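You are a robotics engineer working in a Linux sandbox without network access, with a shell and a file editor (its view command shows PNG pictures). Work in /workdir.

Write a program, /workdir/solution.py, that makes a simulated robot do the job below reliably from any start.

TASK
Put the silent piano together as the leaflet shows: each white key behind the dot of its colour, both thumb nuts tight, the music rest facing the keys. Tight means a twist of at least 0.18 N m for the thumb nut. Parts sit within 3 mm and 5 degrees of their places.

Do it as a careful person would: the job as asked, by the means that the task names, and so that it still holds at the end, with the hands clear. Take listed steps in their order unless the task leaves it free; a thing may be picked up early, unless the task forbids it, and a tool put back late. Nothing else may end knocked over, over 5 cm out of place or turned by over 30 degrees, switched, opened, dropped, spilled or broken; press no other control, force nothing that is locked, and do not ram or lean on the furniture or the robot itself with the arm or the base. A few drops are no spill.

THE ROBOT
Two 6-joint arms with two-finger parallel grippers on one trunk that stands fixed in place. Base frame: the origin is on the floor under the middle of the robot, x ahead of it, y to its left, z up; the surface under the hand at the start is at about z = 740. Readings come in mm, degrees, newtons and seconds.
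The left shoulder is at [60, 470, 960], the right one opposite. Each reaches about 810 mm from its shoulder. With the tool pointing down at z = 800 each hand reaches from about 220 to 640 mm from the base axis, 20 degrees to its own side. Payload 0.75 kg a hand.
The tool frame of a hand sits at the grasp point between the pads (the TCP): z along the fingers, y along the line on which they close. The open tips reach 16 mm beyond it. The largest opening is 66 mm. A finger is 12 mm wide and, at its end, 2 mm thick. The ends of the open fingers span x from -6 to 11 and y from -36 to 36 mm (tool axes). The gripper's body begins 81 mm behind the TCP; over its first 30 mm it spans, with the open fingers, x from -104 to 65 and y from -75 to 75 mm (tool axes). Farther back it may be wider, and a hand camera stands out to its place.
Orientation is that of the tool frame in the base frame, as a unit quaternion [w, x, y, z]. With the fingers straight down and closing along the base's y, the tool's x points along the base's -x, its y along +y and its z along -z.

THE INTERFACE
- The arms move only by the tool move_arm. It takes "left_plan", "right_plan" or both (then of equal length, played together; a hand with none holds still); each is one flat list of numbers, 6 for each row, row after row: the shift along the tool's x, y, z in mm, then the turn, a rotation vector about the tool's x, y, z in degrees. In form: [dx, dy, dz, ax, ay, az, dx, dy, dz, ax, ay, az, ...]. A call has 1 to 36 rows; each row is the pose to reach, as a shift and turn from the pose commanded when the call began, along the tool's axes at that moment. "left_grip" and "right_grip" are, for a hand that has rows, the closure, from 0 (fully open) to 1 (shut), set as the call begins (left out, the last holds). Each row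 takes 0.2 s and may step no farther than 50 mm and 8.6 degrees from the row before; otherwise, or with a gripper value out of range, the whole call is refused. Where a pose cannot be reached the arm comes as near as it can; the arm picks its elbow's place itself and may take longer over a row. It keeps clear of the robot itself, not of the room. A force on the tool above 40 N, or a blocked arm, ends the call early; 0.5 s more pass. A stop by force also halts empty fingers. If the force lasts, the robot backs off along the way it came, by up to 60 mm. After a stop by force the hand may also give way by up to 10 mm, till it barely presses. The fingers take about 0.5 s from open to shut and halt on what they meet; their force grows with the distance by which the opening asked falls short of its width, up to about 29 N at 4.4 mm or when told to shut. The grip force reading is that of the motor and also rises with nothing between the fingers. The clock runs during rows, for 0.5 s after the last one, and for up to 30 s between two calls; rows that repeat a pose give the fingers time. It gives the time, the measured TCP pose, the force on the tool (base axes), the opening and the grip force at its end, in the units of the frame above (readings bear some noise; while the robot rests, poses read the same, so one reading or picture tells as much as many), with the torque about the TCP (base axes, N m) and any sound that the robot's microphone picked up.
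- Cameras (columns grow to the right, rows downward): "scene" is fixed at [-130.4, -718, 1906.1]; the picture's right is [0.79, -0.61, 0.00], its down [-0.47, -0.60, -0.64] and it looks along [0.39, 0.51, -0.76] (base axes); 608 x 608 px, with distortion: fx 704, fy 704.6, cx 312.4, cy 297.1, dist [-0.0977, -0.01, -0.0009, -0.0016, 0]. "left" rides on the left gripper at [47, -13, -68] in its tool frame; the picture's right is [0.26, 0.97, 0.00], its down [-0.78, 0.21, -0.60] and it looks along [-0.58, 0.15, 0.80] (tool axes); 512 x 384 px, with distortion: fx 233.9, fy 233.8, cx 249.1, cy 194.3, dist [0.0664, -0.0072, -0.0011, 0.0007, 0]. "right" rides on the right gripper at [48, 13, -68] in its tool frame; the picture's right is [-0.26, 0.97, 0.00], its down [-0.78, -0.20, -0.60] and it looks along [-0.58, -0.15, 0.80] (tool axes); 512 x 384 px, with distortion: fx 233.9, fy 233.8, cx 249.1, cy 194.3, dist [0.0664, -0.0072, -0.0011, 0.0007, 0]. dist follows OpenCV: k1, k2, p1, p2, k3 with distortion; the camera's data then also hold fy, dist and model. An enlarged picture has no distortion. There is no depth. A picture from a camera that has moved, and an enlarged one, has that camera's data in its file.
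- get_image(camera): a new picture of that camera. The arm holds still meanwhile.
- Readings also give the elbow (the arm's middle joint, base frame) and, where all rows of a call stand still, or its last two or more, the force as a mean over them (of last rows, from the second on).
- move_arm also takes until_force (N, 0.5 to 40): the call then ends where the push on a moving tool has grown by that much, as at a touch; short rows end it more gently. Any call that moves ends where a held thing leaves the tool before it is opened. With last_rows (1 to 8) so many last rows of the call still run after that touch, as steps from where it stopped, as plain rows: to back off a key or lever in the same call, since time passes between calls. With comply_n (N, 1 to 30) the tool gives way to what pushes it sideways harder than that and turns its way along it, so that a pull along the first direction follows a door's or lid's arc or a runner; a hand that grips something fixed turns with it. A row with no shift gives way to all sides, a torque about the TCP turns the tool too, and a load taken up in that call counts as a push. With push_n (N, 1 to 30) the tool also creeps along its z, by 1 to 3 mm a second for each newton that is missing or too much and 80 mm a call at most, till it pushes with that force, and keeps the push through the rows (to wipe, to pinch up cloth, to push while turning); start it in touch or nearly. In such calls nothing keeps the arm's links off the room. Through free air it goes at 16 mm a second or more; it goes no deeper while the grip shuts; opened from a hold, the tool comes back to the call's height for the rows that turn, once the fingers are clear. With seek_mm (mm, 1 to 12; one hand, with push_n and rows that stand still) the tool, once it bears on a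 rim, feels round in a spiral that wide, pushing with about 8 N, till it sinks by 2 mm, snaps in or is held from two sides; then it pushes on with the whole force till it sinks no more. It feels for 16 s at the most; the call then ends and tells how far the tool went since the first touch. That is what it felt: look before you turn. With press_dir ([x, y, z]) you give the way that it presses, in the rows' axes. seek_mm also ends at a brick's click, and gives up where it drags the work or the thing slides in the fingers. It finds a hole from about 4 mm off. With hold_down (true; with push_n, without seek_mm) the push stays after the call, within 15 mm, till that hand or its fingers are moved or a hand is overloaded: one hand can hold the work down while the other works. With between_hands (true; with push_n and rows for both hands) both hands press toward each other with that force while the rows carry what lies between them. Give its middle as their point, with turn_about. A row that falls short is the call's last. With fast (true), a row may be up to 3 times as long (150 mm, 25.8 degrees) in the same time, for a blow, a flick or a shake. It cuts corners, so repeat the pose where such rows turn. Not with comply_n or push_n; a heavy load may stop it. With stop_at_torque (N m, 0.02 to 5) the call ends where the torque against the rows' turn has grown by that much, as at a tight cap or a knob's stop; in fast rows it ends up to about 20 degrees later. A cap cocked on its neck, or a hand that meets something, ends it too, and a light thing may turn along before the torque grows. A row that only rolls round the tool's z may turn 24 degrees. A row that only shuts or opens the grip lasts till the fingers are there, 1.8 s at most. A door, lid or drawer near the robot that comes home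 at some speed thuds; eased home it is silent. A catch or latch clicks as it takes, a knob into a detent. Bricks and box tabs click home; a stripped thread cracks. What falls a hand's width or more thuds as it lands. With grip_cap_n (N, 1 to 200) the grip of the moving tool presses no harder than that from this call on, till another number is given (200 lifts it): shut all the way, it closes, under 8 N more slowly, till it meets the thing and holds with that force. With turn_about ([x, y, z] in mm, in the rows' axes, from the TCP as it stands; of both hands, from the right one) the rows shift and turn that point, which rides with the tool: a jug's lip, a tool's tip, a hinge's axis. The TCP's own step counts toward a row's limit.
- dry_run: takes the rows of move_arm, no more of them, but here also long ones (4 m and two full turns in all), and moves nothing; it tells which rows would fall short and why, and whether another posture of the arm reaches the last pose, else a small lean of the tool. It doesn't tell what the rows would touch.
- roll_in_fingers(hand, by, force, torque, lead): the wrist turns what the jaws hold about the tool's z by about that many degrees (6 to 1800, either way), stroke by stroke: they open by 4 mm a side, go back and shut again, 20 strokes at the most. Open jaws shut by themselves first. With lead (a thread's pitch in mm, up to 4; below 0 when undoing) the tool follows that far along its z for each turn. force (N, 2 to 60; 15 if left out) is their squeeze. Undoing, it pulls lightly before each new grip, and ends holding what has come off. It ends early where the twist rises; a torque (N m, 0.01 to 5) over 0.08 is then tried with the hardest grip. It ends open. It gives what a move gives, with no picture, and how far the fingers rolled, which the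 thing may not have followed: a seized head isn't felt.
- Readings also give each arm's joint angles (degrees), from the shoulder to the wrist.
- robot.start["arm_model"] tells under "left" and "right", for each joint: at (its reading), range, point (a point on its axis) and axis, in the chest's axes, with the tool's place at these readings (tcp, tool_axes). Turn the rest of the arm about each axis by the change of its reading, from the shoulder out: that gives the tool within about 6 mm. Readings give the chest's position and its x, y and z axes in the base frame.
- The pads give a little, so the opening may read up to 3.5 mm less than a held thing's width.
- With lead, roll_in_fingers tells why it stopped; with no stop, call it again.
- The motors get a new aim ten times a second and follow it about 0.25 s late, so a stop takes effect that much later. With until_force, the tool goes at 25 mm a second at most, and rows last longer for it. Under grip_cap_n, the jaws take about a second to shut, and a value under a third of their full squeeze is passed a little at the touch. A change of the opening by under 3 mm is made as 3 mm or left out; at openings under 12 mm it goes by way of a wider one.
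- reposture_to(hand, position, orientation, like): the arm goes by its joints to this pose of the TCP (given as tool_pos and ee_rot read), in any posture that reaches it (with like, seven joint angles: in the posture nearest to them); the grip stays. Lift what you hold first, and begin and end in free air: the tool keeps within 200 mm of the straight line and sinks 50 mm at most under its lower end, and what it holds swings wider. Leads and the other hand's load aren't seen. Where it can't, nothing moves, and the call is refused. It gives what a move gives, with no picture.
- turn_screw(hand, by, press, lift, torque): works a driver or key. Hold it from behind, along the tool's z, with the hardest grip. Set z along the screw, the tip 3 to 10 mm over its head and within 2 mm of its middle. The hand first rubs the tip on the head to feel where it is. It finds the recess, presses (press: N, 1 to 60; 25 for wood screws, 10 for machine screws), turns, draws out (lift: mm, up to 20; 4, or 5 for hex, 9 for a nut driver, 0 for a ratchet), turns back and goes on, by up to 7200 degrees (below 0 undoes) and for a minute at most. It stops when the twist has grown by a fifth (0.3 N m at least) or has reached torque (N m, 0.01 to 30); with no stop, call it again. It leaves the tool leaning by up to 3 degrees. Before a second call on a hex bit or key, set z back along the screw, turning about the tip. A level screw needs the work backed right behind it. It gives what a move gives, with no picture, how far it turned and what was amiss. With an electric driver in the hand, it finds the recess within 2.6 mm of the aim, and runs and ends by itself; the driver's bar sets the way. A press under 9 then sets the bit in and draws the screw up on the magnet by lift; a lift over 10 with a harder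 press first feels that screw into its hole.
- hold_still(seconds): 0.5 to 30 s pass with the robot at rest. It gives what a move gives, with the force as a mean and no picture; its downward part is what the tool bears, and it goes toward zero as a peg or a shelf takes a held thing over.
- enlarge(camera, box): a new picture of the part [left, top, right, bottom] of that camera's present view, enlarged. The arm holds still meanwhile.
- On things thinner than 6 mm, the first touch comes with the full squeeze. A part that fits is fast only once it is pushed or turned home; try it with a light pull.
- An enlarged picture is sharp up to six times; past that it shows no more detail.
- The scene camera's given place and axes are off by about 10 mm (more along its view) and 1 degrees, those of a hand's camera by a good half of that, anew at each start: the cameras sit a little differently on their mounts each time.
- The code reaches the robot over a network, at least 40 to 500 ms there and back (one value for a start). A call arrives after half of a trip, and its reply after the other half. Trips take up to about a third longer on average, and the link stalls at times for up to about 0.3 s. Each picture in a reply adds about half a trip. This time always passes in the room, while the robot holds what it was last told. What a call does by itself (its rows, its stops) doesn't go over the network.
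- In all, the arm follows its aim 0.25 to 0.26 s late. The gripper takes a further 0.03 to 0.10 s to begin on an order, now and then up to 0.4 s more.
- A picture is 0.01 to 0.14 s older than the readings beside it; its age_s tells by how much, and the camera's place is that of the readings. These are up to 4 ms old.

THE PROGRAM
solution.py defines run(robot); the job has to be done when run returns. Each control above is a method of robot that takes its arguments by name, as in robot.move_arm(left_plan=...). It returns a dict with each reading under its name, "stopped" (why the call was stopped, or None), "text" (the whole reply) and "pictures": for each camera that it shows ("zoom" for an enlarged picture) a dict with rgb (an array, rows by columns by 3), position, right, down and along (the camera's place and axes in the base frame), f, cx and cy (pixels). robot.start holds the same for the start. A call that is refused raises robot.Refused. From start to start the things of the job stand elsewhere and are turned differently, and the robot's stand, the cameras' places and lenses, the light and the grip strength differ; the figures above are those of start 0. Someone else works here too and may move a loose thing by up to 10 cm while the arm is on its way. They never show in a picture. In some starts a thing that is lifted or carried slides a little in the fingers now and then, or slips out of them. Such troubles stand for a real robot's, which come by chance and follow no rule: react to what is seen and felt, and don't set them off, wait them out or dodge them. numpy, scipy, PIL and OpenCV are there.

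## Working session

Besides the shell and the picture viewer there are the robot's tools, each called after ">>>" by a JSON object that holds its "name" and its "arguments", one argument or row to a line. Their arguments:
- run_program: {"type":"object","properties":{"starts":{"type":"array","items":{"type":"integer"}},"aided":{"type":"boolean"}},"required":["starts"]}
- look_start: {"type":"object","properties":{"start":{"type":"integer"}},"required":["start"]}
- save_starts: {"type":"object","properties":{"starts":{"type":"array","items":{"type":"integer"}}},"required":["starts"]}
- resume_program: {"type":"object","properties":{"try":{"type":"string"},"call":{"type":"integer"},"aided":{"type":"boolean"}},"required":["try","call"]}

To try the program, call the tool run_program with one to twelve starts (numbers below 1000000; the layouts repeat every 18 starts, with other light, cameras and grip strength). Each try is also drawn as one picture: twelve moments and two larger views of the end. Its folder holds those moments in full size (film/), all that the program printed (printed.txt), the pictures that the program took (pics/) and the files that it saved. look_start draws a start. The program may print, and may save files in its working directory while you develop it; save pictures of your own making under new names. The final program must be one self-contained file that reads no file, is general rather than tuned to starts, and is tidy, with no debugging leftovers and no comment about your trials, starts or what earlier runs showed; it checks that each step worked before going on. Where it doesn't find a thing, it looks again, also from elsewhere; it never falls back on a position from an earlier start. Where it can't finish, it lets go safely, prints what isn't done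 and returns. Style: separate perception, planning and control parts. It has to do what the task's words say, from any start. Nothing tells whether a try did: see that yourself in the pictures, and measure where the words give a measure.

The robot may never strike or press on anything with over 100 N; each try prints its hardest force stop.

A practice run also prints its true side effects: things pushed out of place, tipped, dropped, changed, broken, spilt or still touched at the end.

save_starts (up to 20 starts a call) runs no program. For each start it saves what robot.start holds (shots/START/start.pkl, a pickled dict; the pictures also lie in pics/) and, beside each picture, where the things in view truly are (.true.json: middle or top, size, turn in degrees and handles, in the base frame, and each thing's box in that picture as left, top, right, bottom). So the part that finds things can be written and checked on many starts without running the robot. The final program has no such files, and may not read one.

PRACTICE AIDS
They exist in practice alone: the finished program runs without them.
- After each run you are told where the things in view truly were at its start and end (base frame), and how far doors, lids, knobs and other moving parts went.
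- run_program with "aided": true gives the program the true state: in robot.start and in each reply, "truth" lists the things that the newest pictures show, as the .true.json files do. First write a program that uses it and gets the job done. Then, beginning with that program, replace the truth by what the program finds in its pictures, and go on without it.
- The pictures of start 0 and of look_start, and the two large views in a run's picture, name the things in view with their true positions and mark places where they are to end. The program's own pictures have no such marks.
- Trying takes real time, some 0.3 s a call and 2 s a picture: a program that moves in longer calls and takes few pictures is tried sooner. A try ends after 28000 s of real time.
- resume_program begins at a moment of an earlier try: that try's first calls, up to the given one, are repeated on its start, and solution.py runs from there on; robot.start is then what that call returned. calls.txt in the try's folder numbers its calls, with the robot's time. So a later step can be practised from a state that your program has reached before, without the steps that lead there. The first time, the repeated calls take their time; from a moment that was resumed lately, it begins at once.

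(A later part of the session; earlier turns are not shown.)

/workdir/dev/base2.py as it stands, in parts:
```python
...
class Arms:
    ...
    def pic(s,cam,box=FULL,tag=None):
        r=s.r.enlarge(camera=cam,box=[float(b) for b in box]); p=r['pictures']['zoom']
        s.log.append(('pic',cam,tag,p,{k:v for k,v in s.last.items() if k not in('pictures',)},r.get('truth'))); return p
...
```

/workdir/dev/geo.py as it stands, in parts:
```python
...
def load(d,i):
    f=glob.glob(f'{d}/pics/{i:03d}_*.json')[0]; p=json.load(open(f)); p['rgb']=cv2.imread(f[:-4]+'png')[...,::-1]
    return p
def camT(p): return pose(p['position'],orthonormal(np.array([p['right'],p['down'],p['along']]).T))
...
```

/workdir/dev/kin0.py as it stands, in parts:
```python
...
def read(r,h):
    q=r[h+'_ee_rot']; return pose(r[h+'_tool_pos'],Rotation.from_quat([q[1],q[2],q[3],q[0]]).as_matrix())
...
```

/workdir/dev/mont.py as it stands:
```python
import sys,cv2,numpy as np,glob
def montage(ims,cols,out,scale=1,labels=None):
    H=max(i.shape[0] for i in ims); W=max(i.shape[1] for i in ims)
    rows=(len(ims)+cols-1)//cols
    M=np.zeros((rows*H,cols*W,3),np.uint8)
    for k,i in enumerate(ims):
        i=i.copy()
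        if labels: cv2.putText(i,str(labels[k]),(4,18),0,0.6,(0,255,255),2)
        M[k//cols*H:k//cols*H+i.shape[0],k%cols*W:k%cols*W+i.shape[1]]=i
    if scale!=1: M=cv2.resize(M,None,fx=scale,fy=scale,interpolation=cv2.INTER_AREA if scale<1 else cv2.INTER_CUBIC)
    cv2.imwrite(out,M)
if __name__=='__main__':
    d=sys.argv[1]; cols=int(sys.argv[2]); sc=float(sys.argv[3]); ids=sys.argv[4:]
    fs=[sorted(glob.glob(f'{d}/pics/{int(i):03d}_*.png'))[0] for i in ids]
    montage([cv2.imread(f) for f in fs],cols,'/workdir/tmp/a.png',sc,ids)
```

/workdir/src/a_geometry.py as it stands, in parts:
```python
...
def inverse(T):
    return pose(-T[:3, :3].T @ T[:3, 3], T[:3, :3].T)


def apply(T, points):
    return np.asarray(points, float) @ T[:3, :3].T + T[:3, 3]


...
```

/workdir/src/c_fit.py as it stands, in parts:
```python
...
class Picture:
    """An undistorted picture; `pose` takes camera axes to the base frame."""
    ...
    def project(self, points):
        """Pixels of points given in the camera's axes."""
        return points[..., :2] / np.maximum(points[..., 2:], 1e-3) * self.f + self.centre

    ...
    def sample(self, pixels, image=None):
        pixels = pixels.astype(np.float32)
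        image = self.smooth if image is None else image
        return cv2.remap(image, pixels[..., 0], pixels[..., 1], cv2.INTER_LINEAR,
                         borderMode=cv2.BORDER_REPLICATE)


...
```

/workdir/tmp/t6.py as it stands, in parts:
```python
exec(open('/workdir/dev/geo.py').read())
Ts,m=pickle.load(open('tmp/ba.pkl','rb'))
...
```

```bash
cd /workdir && cat src/c_fit.py dev/model0.py dev/geo.py
```

```text
# ======================================================================
# Perception: pictures, and fitting the parts' edges to them
# ======================================================================

class Picture:
    """An undistorted picture; `pose` takes camera axes to the base frame."""

    def __init__(self, data, camera_pose, blind=None):
        self.rgb = np.asarray(data["rgb"], np.float32)
        self.smooth = cv2.GaussianBlur(self.rgb, (0, 0), 0.8)
        self.f = float(data["f"])
        self.centre = np.array([data["cx"], data["cy"]], float)
        self.pose = camera_pose
        self.height, self.width = self.rgb.shape[:2]
        self.blind = np.zeros(self.rgb.shape[:2], bool) if blind is None else blind

    def project(self, points):
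        """Pixels of points given in the camera's axes."""
        return points[..., :2] / np.maximum(points[..., 2:], 1e-3) * self.f + self.centre

    def rays(self, pixels):
        flat = (pixels - self.centre) / self.f
        return np.concatenate([flat, np.ones_like(flat[..., :1])], axis=-1)

    def shows(self, pixels, border=2):
        u, v = np.round(pixels[..., 0]), np.round(pixels[..., 1])
        inside = (u >= border) & (v >= border) & (u < self.width - border) & (v < self.height - border)
        u = np.clip(u, 0, self.width - 1).astype(int)
        v = np.clip(v, 0, self.height - 1).astype(int)
        return inside & ~self.blind[v, u]

    def sample(self, pixels, image=None):
        pixels = pixels.astype(np.float32)
        image = self.smooth if image is None else image
        return cv2.remap(image, pixels[..., 0], pixels[..., 1], cv2.INTER_LINEAR,
                         borderMode=cv2.BORDER_REPLICATE)


def cast(bodies, origin, directions):
    """First hit of rays on (shape, pose) bodies: depth, material, upward part of the normal, body."""
    count = len(directions)
    depth = np.full(count, np.inf)
    material = np.full(count, TABLE)
    upward = np.ones(count)
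    owner = np.full(count, -1)
    for index, (shape, T) in enumerate(bodies):
        o, d = apply(inverse(T), origin), directions @ T[:3, :3]
        near, far = _slabs(o - shape.middle, d, shape.extent)
        rays = np.nonzero((near.max(1) < far.min(1)) & (far.min(1) > 0) & (near.max(1) < depth))[0]
        d = d[rays]
        for solid in shape.solids if len(rays) else ():
            so, sd = apply(solid.from_part, o), d @ solid.frame[:3, :3]
            near, far = _slabs(so, sd, solid.half)
            if solid.round:
                a = np.maximum((sd[:, :2] ** 2).sum(1), 1e-12)
                b = sd[:, :2] @ so[:2]
                root = np.sqrt(np.maximum(b * b - a * (so[:2] @ so[:2] - solid.half[0] ** 2), 0))
                near[:, 0] = near[:, 1] = (-b - root) / a
                far[:, 0] = far[:, 1] = (-b + root) / a
            enter = near.max(1)
            hit = (enter < far.min(1)) & (enter > 0) & (enter < depth[rays])
            if hit.any():
                face = near[hit].argmax(1)
                rise = (T[2, :3] @ solid.frame[:3, :3])[face] * -np.sign(sd[hit][np.arange(len(face)), face])
                which = rays[hit]
                depth[which], material[which] = enter[hit], solid.material
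                upward[which], owner[which] = rise, index
    return depth, material, upward, owner


def _slabs(origin, directions, half):
    safe = np.where(np.abs(directions) < 1e-9, 1e-9, directions)
    a, b = (-half - origin) / safe, (half - origin) / safe
    return np.minimum(a, b), np.maximum(a, b)


def tone(rgb):
    """Colour as two log ratios and a log brightness, each scaled by how much it tells."""
    logs = np.log(np.maximum(rgb, 0) + 10.0)
    r, g, b = logs[..., 0], logs[..., 1], logs[..., 2]
    return np.stack([(r - b) * 0.8, (2 * g - r - b) * 0.7, (r + g + b) * 0.2], axis=-1)


def shaded(material, upward):
    return COLOURS[material] * (0.58 + 0.42 * np.clip(upward, 0, 1))[..., None]


class Edges:
    """The points of one body's edges that a picture should show, with the colours on both sides."""

    def __init__(self, picture, bodies, index):
        shape, T = bodies[index]
        to_camera = inverse(picture.pose) @ T
        points = apply(to_camera, shape.points)
        pixels = picture.project(points)
        along = picture.project(points + 0.05 * shape.tangents @ to_camera[:3, :3].T) - pixels
        normals = unit(along[:, ::-1] * [1, -1])
        scale = picture.f / np.maximum(points[:, 2], 1.0)
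        keep = (points[:, 2] > 20) & picture.shows(pixels + 3 * normals) & picture.shows(pixels - 3 * normals)
        keep &= (np.linalg.norm(along, axis=1) > 0.02 * scale) & (shape.sizes * scale > 3.5)
        ids = np.nonzero(keep)[0]
        offsets = np.array([-2.5, -0.4, 0.4, 2.5])
        probes = pixels[ids, None] + offsets[:, None] * normals[ids, None]
        rays = picture.rays(probes).reshape(-1, 3) @ picture.pose[:3, :3].T
        depth, material, upward, owner = (a.reshape(-1, 4) for a in cast(bodies, picture.pose[:3, 3], rays))
        ahead = points[ids, 2, None] - depth[:, 1:3]
        slack = 0.5 + 3.0 / scale[ids, None]
        seen = (ahead < slack).all(1) & ((np.abs(ahead) < slack) & (owner[:, 1:3] == index)).any(1)
        colours = shaded(material, upward)
        tones = tone(colours)
        steps = np.linalg.norm(np.diff(tones, axis=1), axis=2)
        plain = np.maximum(steps[:, 0], steps[:, 2]) < 0.45 * steps[:, 1]
        good = seen & plain & (steps[:, 1] > 0.2) & (material != UNKNOWN).all(1)
        across = unit(np.cross(shape.tangents[ids], shape.points[ids] - inverse(to_camera)[:3, 3]))
        jut = (shape.corners[ids] * across).sum(1)
        good &= (np.abs(jut) >= 1) | (shape.bevels[ids] < 0.7)
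        inset = across * (np.sign(jut) * np.maximum(np.abs(jut) - 1, 0) * shape.bevels[ids])[:, None]
        self.picture, self.shape, self.ids = picture, shape, ids[good]
        self.points, self.normals = shape.points[self.ids] - inset[good], normals[self.ids]
        self.inset = inset[good]
        self.colours = colours[good][:, 1:3]
        self.targets = pixels[self.ids]
        self.found = np.zeros(len(self.ids), bool)

    def search(self, to_camera, reach):
        """Find each point's edge within `reach` pixels of where the pose puts it."""
        if not len(self.ids):
            return
        picture, side = self.picture, 4
        pixels = picture.project(apply(to_camera, self.points))
        steps = np.arange(-round(2 * reach) - side, round(2 * reach) + side + 1) * 0.5
        probes = pixels[:, None] + steps[:, None] * self.normals[:, None]
        profile = picture.sample(probes)
        tones, wanted = tone(profile), tone(self.colours)
        before, after = tones[:, :-2 * side], tones[:, 2 * side:]
        step = wanted[:, 1] - wanted[:, 0]
        change = after - before
        amount = (change * step[:, None]).sum(2) / (step ** 2).sum(1)[:, None]
        likeness = (unit(change) * unit(step)[:, None]).sum(2)
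        odd = np.minimum(np.linalg.norm(before - wanted[:, :1], axis=2), 1.0) \
            + np.minimum(np.linalg.norm(after - wanted[:, 1:], axis=2), 1.0)
        slope = ((profile[:, side + 1:-side + 1] - profile[:, side - 1:-side - 1])
                 * unit(self.colours[:, 1] - self.colours[:, 0])[:, None]).sum(2)
        peak = np.zeros_like(slope, bool)
        peak[:, 1:-1] = (slope[:, 1:-1] >= slope[:, :-2]) & (slope[:, 1:-1] > slope[:, 2:]) & (slope[:, 1:-1] > 1.5)
        visible = picture.shows(probes, 1)
        usable = peak & (amount > 0.3) & (likeness > 0.6) & visible[:, :-2 * side] & visible[:, 2 * side:]
        score = np.minimum(amount, 1.0) - 0.7 * odd - 0.4 * np.abs(steps[side:-side]) / reach
        best = np.clip(np.where(usable, score, -9).argmax(1), 1, slope.shape[1] - 2)
        rows = np.arange(len(best))
        a, b, c = slope[rows, best - 1], slope[rows, best], slope[rows, best + 1]
        offset = steps[best + side] + 0.25 * (a - c) / np.minimum(a - 2 * b + c, -1e-6)
        self.found = usable[rows, best]
        self.targets = pixels + np.where(self.found, offset, 0)[:, None] * self.normals

    def misses(self, to_camera):
        """How far (pixels) each found edge lies from where the pose puts it."""
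        pixels = self.picture.project(apply(to_camera, self.points[self.found]))
        return ((pixels - self.targets[self.found]) * self.normals[self.found]).sum(1)
(TABLE, IVORY, WOOD, EBONY, WALNUT, FELT, BRASS, STEEL, LEAD, HOLE, UNKNOWN, DOT) = range(12)
COLOURS = np.array([(88,114,140),(222,221,212),(190,158,100),(48,48,48),(112,80,58),(165,60,64),(190,150,50),(190,190,185),(135,138,140),(45,32,18),(100,100,100),
  (180,60,60),(215,130,65),(215,190,65),(75,140,80),(60,140,145),(55,95,165),(115,80,150),(215,150,175)],np.float32)
class Solid:
    def __init__(s,frame,half,material,round_,edges):
        s.frame=frame; s.from_part=inverse(frame); s.half=np.array(half,float); s.material=material; s.round=round_; s.edges=edges; s.bevel=0
def box(x,y,z,material,edges=True,frame=np.eye(4)):
    lo,hi=np.array([x,y,z],float).T
    return Solid(frame@pose((lo+hi)/2),np.abs(hi-lo)/2,material,False,edges)
def post(x,y,z,d,material,edges=True):
    return Solid(shift(x,y,(z[0]+z[1])/2),(d/2,d/2,(z[1]-z[0])/2),material,True,edges)
def disc(x,y,z,d,material): return post(x,y,(z-.5,z+.05),d,material)
class Shape:
    def __init__(s,solids,like=None):
        s.solids=solids
        if like is None:
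            s.samples=[]
            for k,so in enumerate(solids):
                U,Tn=[],[]
                if so.edges and so.round:
                    n=max(12,int(so.half[0]*3)); a=np.arange(n)*2*np.pi/n
                    U=np.c_[np.cos(a),np.sin(a),np.ones(n)]; Tn=np.c_[-np.sin(a),np.cos(a),np.zeros(n)]
                elif so.edges:
                    for ax in range(3):
                        n=int(so.half[ax]*2/3.)
                        for t in (np.arange(1,n)/n*2-1 if n>1 else []):
                            for a in(-1,1):
                                for b in(-1,1):
                                    U.append(np.roll([t,a,b],ax)); Tn.append(np.eye(3)[ax])
                s.samples.append((np.array(U).reshape(-1,3),np.array(Tn).reshape(-1,3)))
        else: s.samples=like.samples
        s.points=np.concatenate([apply(so.frame,U*so.half) for so,(U,Tn) in zip(solids,s.samples)])
        s.bevels=np.concatenate([np.full(len(U),so.bevel) for so,(U,Tn) in zip(solids,s.samples)])
        if like is not None: return
        s.corners=np.concatenate([(U*(1-np.abs(Tn)))@so.frame[:3,:3].T for so,(U,Tn) in zip(solids,s.samples)])
        s.tangents=np.concatenate([Tn@so.frame[:3,:3].T for so,(U,Tn) in zip(solids,s.samples)])
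        s.sizes=np.concatenate([np.full(len(U),2*so.half[0] if so.round else 99) for so,(U,Tn) in zip(solids,s.samples)])
        s.owner=np.concatenate([np.full(len(U),k) for k,(U,Tn) in enumerate(s.samples)])
        c=np.concatenate([apply(so.frame,np.array([[i,j,k] for i in(-1,1) for j in(-1,1) for k in(-1,1)])*so.half) for so in solids])
        s.middle=(c.max(0)+c.min(0))/2; s.extent=(c.max(0)-c.min(0))/2
P0=dict(W=122,wi=95,yf=-140,yr=140,zb=10,ystep=22,zf=32,zc=43,yb=20,dy=74,tipb=38,tipr=38,tipd=1.6,zrail=22,bw=5,bw2=5,ry0=88,ry1=132,zback=22,fy0=-108,fy1=-90,zfelt=12,sy=-118,zs=19,ydot=-128.5,ddot=17,xs=108.5,ys=42,zst=65,dst=4.5,
 kf=-137,kr=108,kh=15,head=-89,ivory=-7,kw=12.9,hw=22.5,hd=5,l1=91,l2=102,ld=9,kdy=-118,kd=16,bf=-88,bt=26,bb=-5,bkw=11.5,btw=11.5,bsl=-83,
 rl=122,rw=14,rh=12,rhx=108.5,rhd=7.5,px=48,pz=23.5,pd=3,nd=24,nh=12,nhd=6.3,ml=72,my0=-14,my1=8,mh=10,mhy=-3,mhd=7,lean=12,mt=5,mby=3,mlen=85,py=0)
PX=np.r_[-30.8-13.99*np.arange(4,-1,-1),-23.5+94/7*(np.arange(7)+.5),82.25]
WH=[0,2,4,5,7,9,11,12]
def build(name,P):
    S=build0(name,P)
    for so in S:
        if not so.round and so.material!=FELT: so.bevel=P['bv_'+(name if name in('bed','rail','rest') else 'key')]
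    return S
def build0(name,P):
    class p: pass
    p.__dict__; [setattr(p,k,v) for k,v in P.items()]
    if name=='bed':
        S=[box((-p.W,p.W),(p.yf,p.yr),(0,p.zb),WALNUT)]
        for s in(-1,1):
            S+=[box((s*p.wi,s*p.W),(p.yf,p.ystep),(0,p.zf),WALNUT),box((s*p.wi,s*p.W),(p.ystep,p.yr),(0,p.zc),WALNUT),post(s*p.xs,p.ys,(p.zc,p.zst-1),6,STEEL,False),post(s*p.xs,p.ys,(p.zc,p.zst),p.dst,STEEL)]
        X=(-p.wi,p.wi)
        S+=[box(X,(p.yf,p.sy),(0,p.zs),WALNUT),box(X,(p.fy0,p.fy1),(p.zb,p.zfelt),FELT),box(X,(p.yb-p.bw,p.yb+p.bw2),(p.zb,p.zrail-1.5),WOOD,False),box(X,(p.yb-p.bw,p.yb+p.bw2),(p.zrail-1.5,p.zrail),FELT),
            box(X,(p.ry0,p.ry1),(p.zb,p.zback-1.5),WOOD,False),box(X,(p.ry0,p.ry1),(p.zback-1.5,p.zback),FELT)]
        S+=[disc((i-3.5)*23.5,p.ydot,p.zs,p.ddot,DOT+i) for i in range(8)]
        for y,z in((p.yb,p.tipb),(p.yb+p.dy,p.tipr)):
            for x in PX: S+=[post(x,y,(p.zrail,z-3),4,UNKNOWN,False),post(x,y,(z-3,z-.1),2.8,HOLE,False),post(x,y,(z-.1,z),p.tipd,BRASS)]
        return S
    if name=='rail':
        return [box((-p.rl,p.rl),(-p.rw,p.rw),(0,p.rh),WALNUT)]+[q for s in(-1,1) for q in(disc(s*p.rhx,0,p.rh,p.rhd,HOLE),post(s*p.px,p.py,(p.rh,p.pz-3),6,HOLE,False),post(s*p.px,p.py,(p.pz-3,p.pz-.1),4.5,HOLE,False),post(s*p.px,p.py,(p.pz-.1,p.pz),p.pd,BRASS))]
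    if name=='nut': return [post(0,0,(0,p.nh),p.nd,BRASS),disc(0,0,p.nh,p.nhd,HOLE)]
    if name=='rest':
        return [box((-p.ml,p.ml),(p.my0,p.my1),(0,p.mh),WOOD),box((-p.ml,p.ml),(0,p.mt),(0,p.mlen),WOOD,frame=shift(0,p.mby,p.mh)@turn('x',-p.lean))]+[disc(s*p.px,p.mhy,p.mh,p.mhd,HOLE) for s in(-1,1)]
    marks=[disc(0,0,p.kh,p.hd,HOLE),disc(0,p.dy,p.kh,p.hd,HOLE),disc(0,p.l1,p.kh,p.ld,LEAD),disc(0,p.l2,p.kh,p.ld,LEAD)]
    if name=='black':
        w=(-p.bkw/2,p.bkw/2)
        return [box(w,(p.bb,p.kr),(0,p.kh),WOOD),box(w,(p.bf,p.bb),(0,p.kh),EBONY),box((-p.btw/2,p.btw/2),(p.bsl,p.bb),(p.kh,p.bt),EBONY)]+marks
    i=name; hx=(i-3.5)*23.5-PX[WH[i]]; kw=P.get('kw%d'%(0 if i<3 else 1 if i<7 else 2)); w=(-kw/2,kw/2)
    return [box(w,(p.ivory,p.kr),(0,p.kh),WOOD),box(w,(p.head,p.ivory),(0,p.kh),IVORY),box((hx-p.hw/2,hx+p.hw/2),(p.kf,p.head),(0,p.kh),IVORY),disc(hx,p.kdy,p.kh,p.kd,DOT+i)]+marks
P0.update(kw0=13,kw1=12.4,kw2=22.5)

P0.update(bv_bed=1.5,bv_rail=1,bv_rest=1,bv_key=.4)
import sys,json,glob,pickle; sys.path.insert(0,'/workdir/dev')
exec(open('/workdir/src/a_geometry.py').read()); exec(open('/workdir/dev/model0.py').read()); exec(open('/workdir/src/c_fit.py').read())
from mont import montage
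np.set_printoptions(precision=2,suppress=True,linewidth=200)
def load(d,i):
    f=glob.glob(f'{d}/pics/{i:03d}_*.json')[0]; p=json.load(open(f)); p['rgb']=cv2.imread(f[:-4]+'png')[...,::-1]
    return p
def camT(p): return pose(p['position'],orthonormal(np.array([p['right'],p['down'],p['along']]).T))
def draw(pic,edges,Ts,sc=1):
    im=cv2.resize(pic.rgb.astype(np.uint8)[...,::-1],None,fx=sc,fy=sc,interpolation=cv2.INTER_CUBIC)
    for e,T in zip(edges,Ts):
        if not len(e.ids): continue
        uv=pic.project(apply(inverse(pic.pose)@T,e.points)); m=np.full(len(uv),9.); m[e.found]=np.abs(e.misses(inverse(pic.pose)@T))
        for q,mm,f in zip(uv,m,e.found): cv2.circle(im,tuple(np.round((q+.5)*sc-.5).astype(int).tolist()),1,(0,255,0) if mm<.7 else (0,255,255) if f else (0,0,255),-1)
    return im
def joint(views,bodies,P,free,reach,fixed=(),prior=None,rounds=1,fs=0.5,verbose=True,pw=0.3):
    """views: list of lists of Pictures sharing a pose; bodies: list of [name,T]; planar body moves."""
    for _ in range(rounds):
        names=set(b[0] for b in bodies); shapes={n:Shape(build(n,P)) for n in names}
        sc=[(shapes[b[0]],b[1]) for b in bodies]; E=[]
        for v,ps in enumerate(views):
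            for pic in ps:
                for i in range(len(bodies)):
                    e=Edges(pic,sc,i)
                    if len(e.ids)>3: e.search(inverse(pic.pose)@sc[i][1],reach*max(1,pic.f/450)); E.append((v,i,e))
        nv,nb=len(views),len(bodies)
        # linearise
        cols=6*nv+3*nb+len(free); Js=[];rs=[]
        dsh={}
        for k in free:
            Q=dict(P); Q[k]+=.1; dsh[k]={n:Shape(build(n,Q),shapes[n]).points-shapes[n].points for n in names}
        for v,i,e in E:
            C=e.picture.pose; T=bodies[i][1]; r=e.misses(inverse(C)@T); J=np.zeros((len(r),cols))
            for k in range(6): J[:,6*v+k]=(e.misses(inverse(C@from_vector(np.eye(6)[k]*.01))@T)-r)/.01
            if i not in fixed:
                for j,k in enumerate((0,1,5)): J[:,6*nv+3*i+j]=(e.misses(inverse(C)@T@from_vector(np.eye(6)[k]*.01))-r)/.01
            p0=e.points
            for j,k in enumerate(free):
                d=dsh[k][bodies[i][0]][e.ids]
                if k.startswith('bv_') and (k[3:]==bodies[i][0] or k=='bv_key' and bodies[i][0] not in('bed','rail','rest','nut')): d=-e.inset*.1/P[k]
                if d.any(): e.points=p0+d; J[:,6*nv+3*nb+j]=(e.misses(inverse(C)@T)-r)/.1
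            e.points=p0; Js.append(J); rs.append(r)
        J=np.concatenate(Js); r=np.concatenate(rs); x=np.zeros(cols)
        lam=np.r_[np.tile([.1,.1,.1,.5,.5,.5],nv),np.tile([.1,.1,.3],nb),np.full(len(free),pw)]**2
        for s in np.geomspace(max(reach/2,fs),fs,10):
            w=1/(1+((r+J@x)/s)**2)**1.5; H=J.T@(J*w[:,None])+np.diag(lam); x=-np.linalg.solve(H,J.T@(w*r))
        for v,ps in enumerate(views):
            C=ps[0].pose@from_vector(x[6*v:6*v+6])
            for pic in ps: pic.pose=C
        for i,b in enumerate(bodies): d=x[6*nv+3*i:][:3]; b[1]=b[1]@shift(d[0],d[1])@turn('z',d[2])
        for j,k in enumerate(free): P[k]+=x[6*nv+3*nb+j]
        sd=np.sqrt(np.diag(np.linalg.inv(H)))[6*nv+3*nb:]
    if verbose: print(len(r),'of',sum(len(e.ids) for _,_,e in E),'med',np.median(np.abs(r+J@x)).round(3),' '.join('%s=%.2f(%.1f)'%(k,P[k],s) for k,s in zip(free,sd)))
    return E
def show(E,bodies,pics,cols,sc):
    montage([draw(p,[e for v,i,e in E if e.picture is p],[bodies[i][1] for v,i,e in E if e.picture is p],sc) for p in pics],cols,'/workdir/tmp/a.png')
```

View /workdir/start0/pics/000_scene.png

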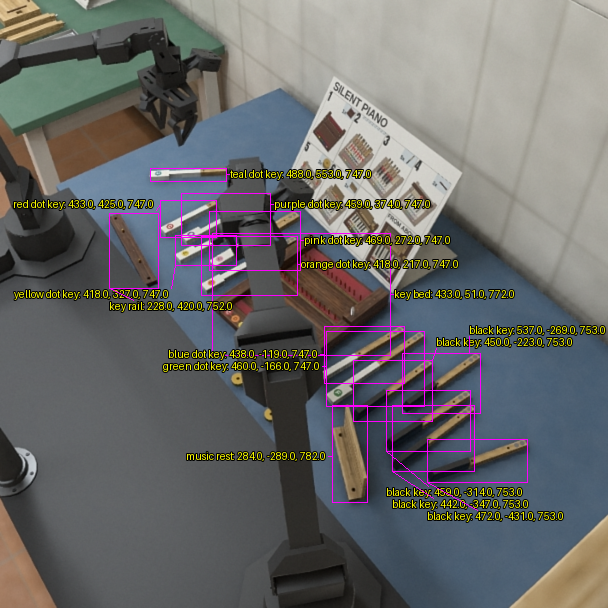

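>>> {"name": "run_program", "arguments": {
  "starts": [0,7],
  "aided": true
}}

```text
start 0: the program ran to its end; ended at 144 s after 110 calls; force stops 0; side effects: none; picture: runs/007_start0/film.png
truly, at the start (base frame, mm): key bed middle [433.0, 51.0, 772.0], turned -84.0 degrees; red dot key middle [433.0, 425.0, 747.0], turned -89.0 degrees; black key middle [450.0, -223.0, 753.0], turned -89.0 degrees; orange dot key middle [418.0, 217.0, 747.0], turned -90.0 degrees; black key middle [537.0, -269.0, 753.0], turned -90.0 degrees; yellow dot key middle [418.0, 327.0, 747.0], turned -90.0 degrees; green dot key middle [460.0, -166.0, 747.0], turned -90.0 degrees; black key middle [459.0, -314.0, 753.0], turned -93.0 degrees; teal dot key middle [488.0, 553.0, 747.0], turned -123.0 degrees; black key middle [442.0, -347.0, 753.0], turned -90.0 degrees; blue dot key middle [438.0, -119.0, 747.0], turned -93.0 degrees; black key middle [472.0, -431.0, 753.0], turned -108.0 degrees; purple dot key middle [459.0, 374.0, 747.0], turned -89.0 degrees; pink dot key middle [469.0, 272.0, 747.0], turned -86.0 degrees; key rail middle [228.0, 420.0, 752.0], turned 82.0 degrees; music rest middle [284.0, -289.0, 782.0], turned -117.0 degrees
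truly, at the end (base frame, mm): key bed middle [433.0, 51.0, 772.0], turned -84.0 degrees; red dot key middle [433.0, 425.0, 747.0], turned -89.0 degrees; black key middle [450.0, -223.0, 753.0], turned -89.0 degrees; orange dot key middle [418.0, 217.0, 747.0], turned -90.0 degrees; black key middle [537.0, -269.0, 753.0], turned -90.0 degrees; yellow dot key middle [418.0, 327.0, 747.0], turned -90.0 degrees; green dot key middle [460.0, -166.0, 747.0], turned -90.0 degrees; black key middle [459.0, -314.0, 753.0], turned -93.0 degrees; teal dot key middle [488.0, 553.0, 747.0], turned -123.0 degrees; black key middle [442.0, -347.0, 753.0], turned -90.0 degrees; blue dot key middle [438.0, -119.0, 747.0], turned -93.0 degrees; black key middle [472.0, -431.0, 753.0], turned -108.0 degrees; purple dot key middle [459.0, 374.0, 747.0], turned -89.0 degrees; pink dot key middle [469.0, 272.0, 747.0], turned -86.0 degrees; key rail middle [228.0, 420.0, 752.0], turned 82.0 degrees; music rest middle [284.0, -289.0, 782.0], turned -117.0 degrees
real 333.4191689491272

start 7: the program ran to its end; ended at 164 s after 110 calls; force stops 0; side effects: none; picture: runs/007_start7/film.png
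truly, at the start (base frame, mm): key bed middle [533.0, 51.0, 772.0], turned -87.0 degrees; red dot key middle [453.0, 428.0, 747.0], turned -92.0 degrees; black key middle [543.0, -227.0, 753.0], turned -93.0 degrees; orange dot key middle [507.0, 213.0, 747.0], turned -90.0 degrees; black key middle [583.0, -268.0, 753.0], turned -91.0 degrees; yellow dot key middle [534.0, 310.0, 747.0], turned -94.0 degrees; green dot key middle [518.0, -175.0, 747.0], turned -90.0 degrees; black key middle [565.0, -306.0, 753.0], turned -86.0 degrees; teal dot key middle [484.0, 579.0, 747.0], turned 145.0 degrees; black key middle [542.0, -347.0, 753.0], turned -90.0 degrees; blue dot key middle [567.0, -119.0, 747.0], turned -89.0 degrees; black key middle [572.0, -415.0, 753.0], turned -101.0 degrees; purple dot key middle [524.0, 372.0, 747.0], turned -85.0 degrees; pink dot key middle [569.0, 259.0, 747.0], turned -89.0 degrees; key rail middle [353.0, 219.0, 752.0], turned -89.0 degrees; music rest middle [395.0, -277.0, 782.0], turned -80.0 degrees
truly, at the end (base frame, mm): key bed middle [533.0, 51.0, 772.0], turned -87.0 degrees; red dot key middle [453.0, 428.0, 747.0], turned -92.0 degrees; black key middle [543.0, -227.0, 753.0], turned -93.0 degrees; orange dot key middle [507.0, 213.0, 747.0], turned -90.0 degrees; black key middle [583.0, -268.0, 753.0], turned -91.0 degrees; yellow dot key middle [534.0, 310.0, 747.0], turned -94.0 degrees; green dot key middle [518.0, -175.0, 747.0], turned -90.0 degrees; black key middle [565.0, -306.0, 753.0], turned -86.0 degrees; teal dot key middle [484.0, 579.0, 747.0], turned 145.0 degrees; black key middle [542.0, -347.0, 753.0], turned -90.0 degrees; blue dot key middle [567.0, -119.0, 747.0], turned -89.0 degrees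; black key middle [572.0, -415.0, 753.0], turned -101.0 degrees; purple dot key middle [524.0, 372.0, 747.0], turned -85.0 degrees; pink dot key middle [569.0, 259.0, 747.0], turned -89.0 degrees; key rail middle [353.0, 219.0, 752.0], turned -89.0 degrees; music rest middle [395.0, -277.0, 782.0], turned -80.0 degrees
real 375.51755690574646
```

```bash
cd /workdir && cat dev/show.py dev/mont.py && ls runs/007_start0 && python3 - <<'E'
import pickle
log,st=pickle.load(open('runs/007_start0/log.pkl','rb'))
print([ (i,l[1],l[2]) for i,l in enumerate([l for l in log if l[0]=='pic'])])
print(st.keys())
E
```

```text
import sys,pickle; sys.path.insert(0,'/workdir/dev')
from mont import montage
log_,start=pickle.load(open(sys.argv[1]+'/log.pkl','rb')); pics=[l for l in log_ if l[0]=='pic']
if len(sys.argv)==2:
    print([(i,l[2]) for i,l in enumerate(pics)])
else:
    ids=[int(i) for i in sys.argv[4:]]
    montage([pics[i][3]['rgb'][...,::-1] for i in ids],int(sys.argv[2]),'/workdir/tmp/a.png',float(sys.argv[3]),ids)
import sys,cv2,numpy as np,glob
def montage(ims,cols,out,scale=1,labels=None):
    H=max(i.shape[0] for i in ims); W=max(i.shape[1] for i in ims)
    rows=(len(ims)+cols-1)//cols
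    M=np.zeros((rows*H,cols*W,3),np.uint8)
    for k,i in enumerate(ims):
        i=i.copy()
        if labels: cv2.putText(i,str(labels[k]),(4,18),0,0.6,(0,255,255),2)
        M[k//cols*H:k//cols*H+i.shape[0],k%cols*W:k%cols*W+i.shape[1]]=i
    if scale!=1: M=cv2.resize(M,None,fx=scale,fy=scale,interpolation=cv2.INTER_AREA if scale<1 else cv2.INTER_CUBIC)
    cv2.imwrite(out,M)
if __name__=='__main__':
    d=sys.argv[1]; cols=int(sys.argv[2]); sc=float(sys.argv[3]); ids=sys.argv[4:]
    fs=[sorted(glob.glob(f'{d}/pics/{int(i):03d}_*.png'))[0] for i in ids]
    montage([cv2.imread(f) for f in fs],cols,'/workdir/tmp/a.png',sc,ids)
calls.txt
film
film.png
log.pkl
pics
printed.txt
solution.py
[(0, 'left', ('fing', 0)), (1, 'left', ('fing', 0.35)), (2, 'left', ('fing', 0.7)), (3, 'left', ('fing', 0.9)), (4, 'left', ('cal', 0)), (5, 'left', ('cal', 1)), (6, 'left', ('cal', 2)), (7, 'left', ('cal', 3)), (8, 'left', ('cal', 4)), (9, 'left', ('cal', 5)), (10, 'left', ('cal', 6)), (11, 'left', ('cal', 7)), (12, 'left', ('cal', 8)), (13, 'left', ('cal', 9)), (14, 'left', ('cal', 10)), (15, 'left', ('cal', 11)), (16, 'left', ('cal', 12)), (17, 'left', ('cal', 13)), (18, 'left', ('cal', 14)), (19, 'left', ('cal', 15)), (20, 'left', ('cal', 16)), (21, 'left', ('cal', 17)), (22, 'left', ('cal', 18)), (23, 'left', ('cal', 19)), (24, 'right', ('fing', 0)), (25, 'right', ('fing', 0.35)), (26, 'right', ('fing', 0.7)), (27, 'right', ('fing', 0.9)), (28, 'right', ('cal', 0)), (29, 'right', ('cal', 1)), (30, 'right', ('cal', 2)), (31, 'right', ('cal', 3)), (32, 'right', ('cal', 4)), (33, 'right', ('cal', 5)), (34, 'right', ('cal', 6)), (35, 'right', ('cal', 7)), (36, 'right', ('cal', 8)), (37, 'right', ('cal', 9)), (38, 'right', ('cal', 10)), (39, 'right', ('cal', 11)), (40, 'right', ('cal',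 12)), (41, 'right', ('cal', 13)), (42, 'right', ('cal', 14)), (43, 'right', ('cal', 15)), (44, 'right', ('cal', 16)), (45, 'right', ('cal', 17)), (46, 'right', ('cal', 18)), (47, 'right', ('cal', 19)), (48, 'left', 'grip'), (49, 'left', 'grip')]
dict_keys(['stopped', 'text', 'clock', 'left_tool_pos', 'left_ee_rot', 'left_contact_force', 'left_moment', 'left_grip_width', 'left_gripper_force', 'left_joint angles', 'left_elbow', 'right_tool_pos', 'right_ee_rot', 'right_contact_force', 'right_moment', 'right_grip_width', 'right_gripper_force', 'right_joint angles', 'right_elbow', 'chest position', 'chest axes', 'truth', 'pictures', 'arm_model'])
```

```bash
cd /workdir && python3 dev/show.py runs/007_start0 3 1 0 1 2 3 24 25 26 48 49
```

```text
(no output)
```

View /workdir/tmp/a.png

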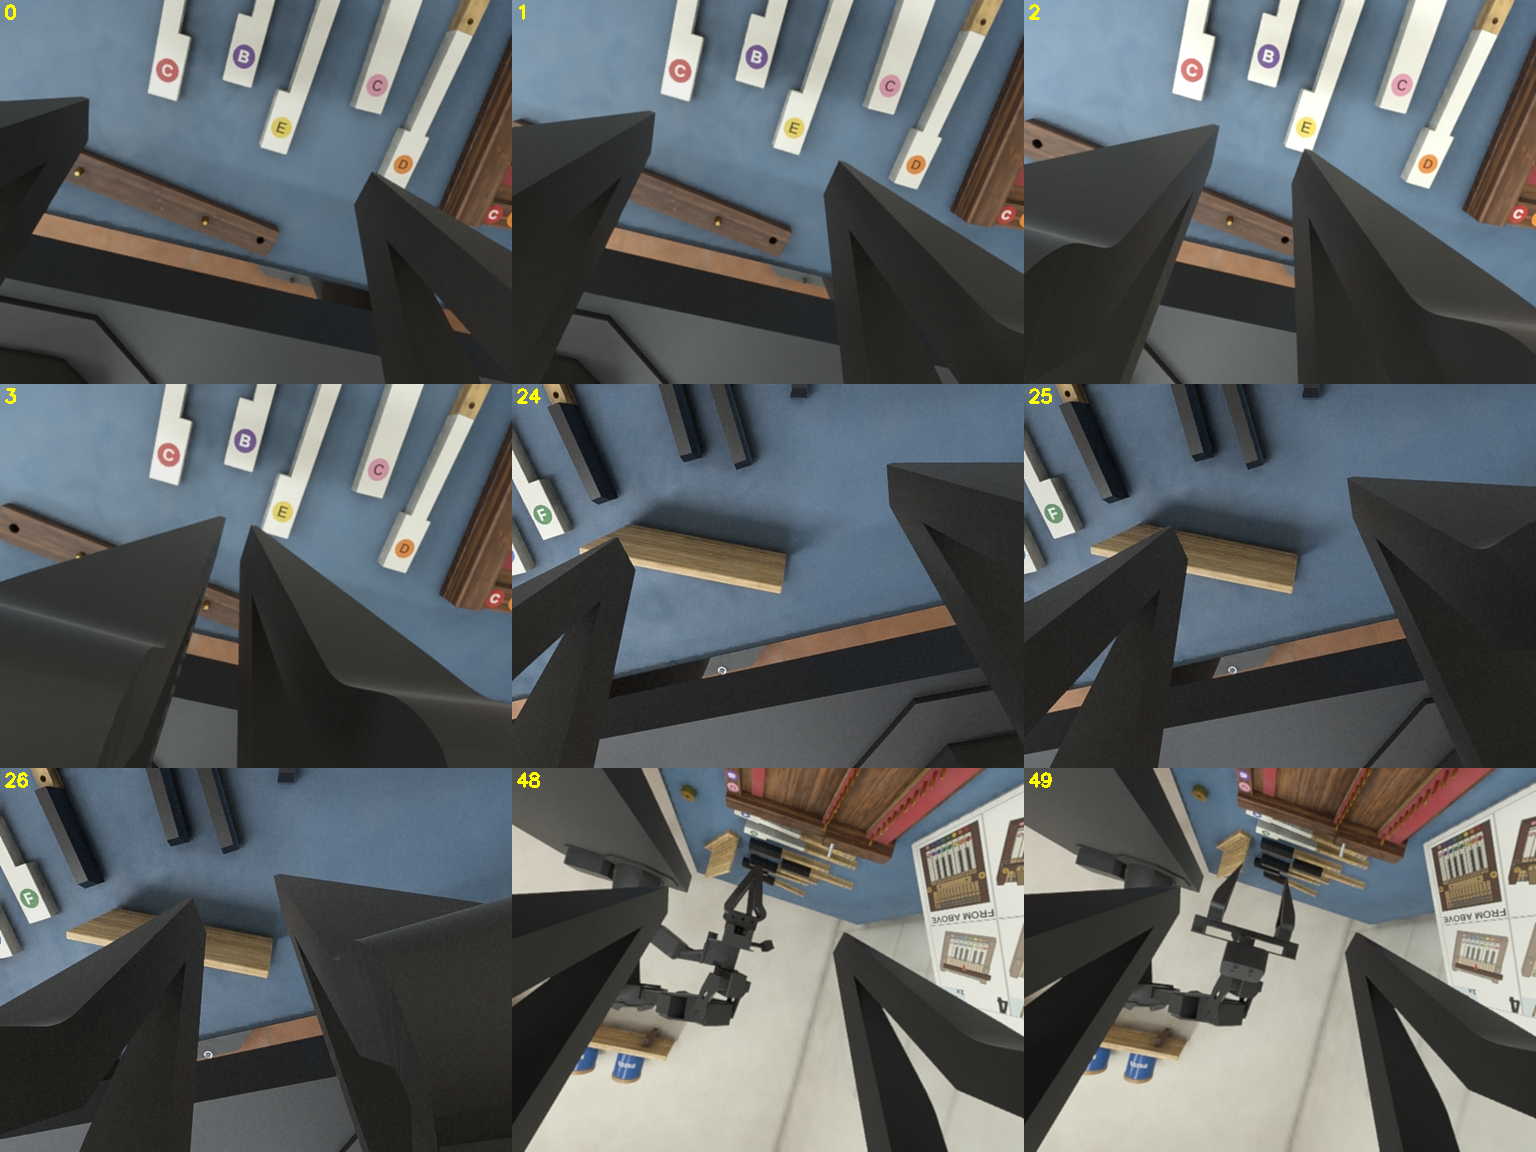

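```bash
cd /workdir && cat > tmp/t7.py <<'E'
exec(open('/workdir/dev/geo.py').read()); exec(open('/workdir/dev/kin0.py').read())
log,st=pickle.load(open('runs/007_start0/log.pkl','rb')); pics=[l for l in log if l[0]=='pic']
ims=[]
for k,ax in ((48,0),(49,1)):
    p=pics[k][3]; T=read(pics[k][4],'right'); pic=Picture(p,camT(p))
    s=3; a,z=np.meshgrid(np.arange(-140*s,140*s)/s,np.arange(-220*s,40*s)/s)
    P=np.zeros(a.shape+(3,)); P[...,ax]=a; P[...,2]=z
    uv=pic.project(apply(inverse(pic.pose)@T,P.reshape(-1,3))).reshape(a.shape+(2,))
    im=np.clip(pic.sample(uv,pic.rgb)**.7*5.5,0,255).astype(np.uint8)[...,::-1].copy()
    for v in range(-140,141,20):
        cv2.line(im,((v+140)*s,0),((v+140)*s,9999),(0,200,0),1); cv2.putText(im,str(v),((v+140)*s,12),0,.4,(0,0,255))
    for v in range(-220,41,20):
        cv2.line(im,(0,(v+220)*s),(9999,(v+220)*s),(0,200,0),1); cv2.putText(im,str(v),(0,(v+220)*s),0,.4,(0,0,255))
    ims.append(im)
montage(ims,2,'tmp/a.png')
E
python3 tmp/t7.py
```

```text
(no output)
```

View /workdir/tmp/a.png

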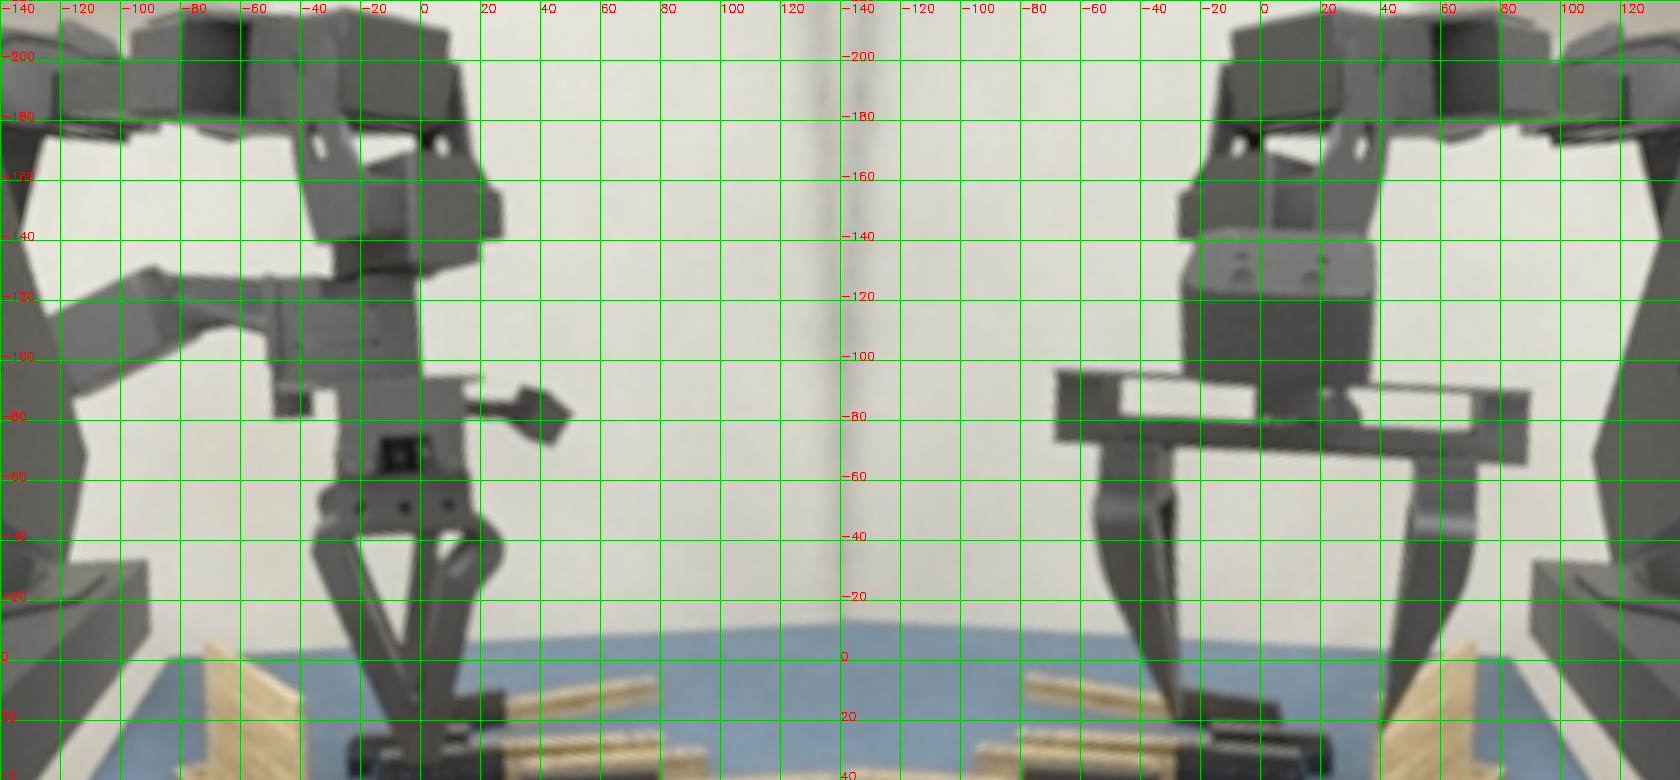

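```bash
cd /workdir && cat tmp/t6.py && python3 - <<'E'
import pickle,numpy as np
src=open('/workdir/dev/geo.py').read(); exec(src)
J=pickle.load(open('tmp/J.pkl','rb')); print([type(j) for j in J])
for j in J:
    if isinstance(j,dict) and 'W' in j:
        print({k:round(float(v),1) for k,v in j.items()}); pickle.dump(j,open('tmp/P2.pkl','wb'))
log,st=pickle.load(open('runs/007_start0/log.pkl','rb')); print(st['truth'][0]); print(st['truth'][1])
E
```

```text
exec(open('/workdir/dev/geo.py').read())
Ts,m=pickle.load(open('tmp/ba.pkl','rb'))
P=dict(P0); P.update(pickle.load(open('tmp/P.pkl','rb')))
for k in 'zb zf zc tipb tipr zrail zback zfelt zs zst'.split(): P[k]+=3.5
P.update(W=122,wi=95.5)
B=shift(365,-41,740)@turn('z',-86)
views=[]
for v,i in((0,6),(1,13),(2,19),(4,32)):
    views.append([Picture(load('runs/004_start3',i+k),B@inverse(Ts[v]@shift(.1,-10,-3.5))) for k in range(5)])
E0=inverse(camT(load('runs/004_start3',13)))@views[1][0].pose; print(to_vector(E0))
truth={t['name']+str(k):t for k,t in enumerate(json.load(open('shots/3/pics/000_scene.true.json'))['things'])}
bodies=[['bed',B]]
names='red orange yellow green teal blue purple pink'.split()
for t in truth.values():
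    n=t['name'].split()[0]; T=shift(t['centre'][0],t['centre'][1],740)@turn('z',t['yaw'])
    if n in names: i=names.index(n); bodies.append([i,T@shift(-((i-3.5)*23.5-PX[WH[i]]),14.5)])
    elif n=='black': bodies.append(['black',T@shift(0,-10)])
    elif n=='music': bodies.append(['rest',T])
    elif t['name']=='key rail': bodies.append(['rail',T])
print([b[0] for b in bodies])
def coarse(pic,bodies,P,n=60):
    # best of several restarts of the camera pose
    shapes={k:Shape(build(k,P)) for k in set(b[0] for b in bodies)}; sc=[(shapes[b[0]],b[1]) for b in bodies]
    Es=[Edges(pic,sc,i) for i in range(len(sc))]; rng=np.random.default_rng(0)
    Pw=np.concatenate([apply(sc[i][1],e.points) for i,e in enumerate(Es)]); N=np.concatenate([e.normals for e in Es]); W=tone(np.concatenate([e.colours for e in Es]))
    C=pic.pose
    for blur,sd in((6,8),(3,3),(1.5,1.2)):
        im=cv2.GaussianBlur(pic.rgb,(0,0),blur*.6); d=unit(W[:,1]-W[:,0])
        def score(C):
            uv=pic.project(apply(inverse(C),Pw)); t=tone(pic.sample(np.stack([uv-N*blur,uv+N*blur],1),im)); return (np.clip(((t[:,1]-t[:,0])*d).sum(1),-.3,.6)*pic.shows(uv)).sum()
        best=score(C)
        for k in range(500):
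            x=rng.normal(size=6)*sd*np.array([1,1,.6,.2,.2,.25])*rng.random(); C2=C@shift(0,0,200)@from_vector(x)@shift(0,0,-200); s=score(C2)
            if s>best: best,C=s,C2
    return C
groups=[('runs/004_start3',range(i,i+5)) for i in(39,45,52)]+[('runs/005_start3',g) for g in([28,29],[33,34,35],[40,41,42],[47,48,49],[54,55,56],[63,64,65],[69,70,71],[76,77,79],[84,85,86])]
for d,g in groups:
    ps=[Picture(load(d,i),camT(load(d,i))@(E0 if i<60 else np.eye(4))) for i in g]
    C=coarse(ps[0],bodies,P); print(d,g,to_vector(inverse(camT(load(d,g[0])))@C))
    for p in ps: p.pose=C
    views.append(ps)
E=joint(views,bodies,P,[],6,fixed=[0],rounds=2)
show(E,bodies,[v[0] for v in views[4:]],4,.9)
pickle.dump((views,bodies,P),open('tmp/J.pkl','wb'))
[<class 'list'>, <class 'list'>, <class 'dict'>]
{'W': 122.0, 'wi': 95.5, 'yf': -139.2, 'yr': 140.0, 'zb': 12.1, 'ystep': 26.7, 'zf': 31.1, 'zc': 43.4, 'yb': 20.0, 'dy': 74.0, 'tipb': 41.5, 'tipr': 42.1, 'tipd': 1.2, 'zrail': 23.8, 'bw': 4.9, 'bw2': 5.3, 'ry0': 88.2, 'ry1': 126.4, 'zback': 24.2, 'fy0': -101.4, 'fy1': -83.5, 'zfelt': 14.6, 'sy': -117.1, 'zs': 21.1, 'ydot': -128.3, 'ddot': 17.0, 'xs': 109.8, 'ys': 43.7, 'zst': 64.2, 'dst': 4.1, 'kf': -137.0, 'kr': 108.0, 'kh': 15.0, 'head': -89.0, 'ivory': -7.0, 'kw': 12.9, 'hw': 22.5, 'hd': 5.0, 'l1': 91.0, 'l2': 102.0, 'ld': 9.0, 'kdy': -118.0, 'kd': 16.0, 'bf': -88.0, 'bt': 26.0, 'bb': -5.0, 'bkw': 11.5, 'btw': 11.5, 'bsl': -83.0, 'rl': 122.0, 'rw': 14.0, 'rh': 12.0, 'rhx': 108.5, 'rhd': 7.5, 'px': 48.0, 'pz': 23.5, 'pd': 3.0, 'nd': 24.0, 'nh': 12.0, 'nhd': 6.3, 'ml': 72.0, 'my0': -14.0, 'my1': 8.0, 'mh': 10.0, 'mhy': -3.0, 'mhd': 7.0, 'lean': 12.0, 'mt': 5.0, 'mby': 3.0, 'mlen': 85.0, 'py': 0.0, 'kw0': 13.0, 'kw1': 12.4, 'kw2': 22.5, 'bv_bed': 1.5, 'bv_rail': 1.0, 'bv_rest':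 1.0, 'bv_key': 0.4}
{'name': 'key bed', 'centre': [433.0, 51.0, 772.0], 'size': [244.0, 280.0, 65.0], 'yaw': -84.0, 'tilt': 0, 'foot_top_z': [740.0, 805.0]}
{'name': 'red dot key', 'centre': [433.0, 425.0, 747.0], 'size': [23.0, 245.0, 15.0], 'yaw': -89.0, 'tilt': 0, 'foot_top_z': [740.0, 755.0]}
```

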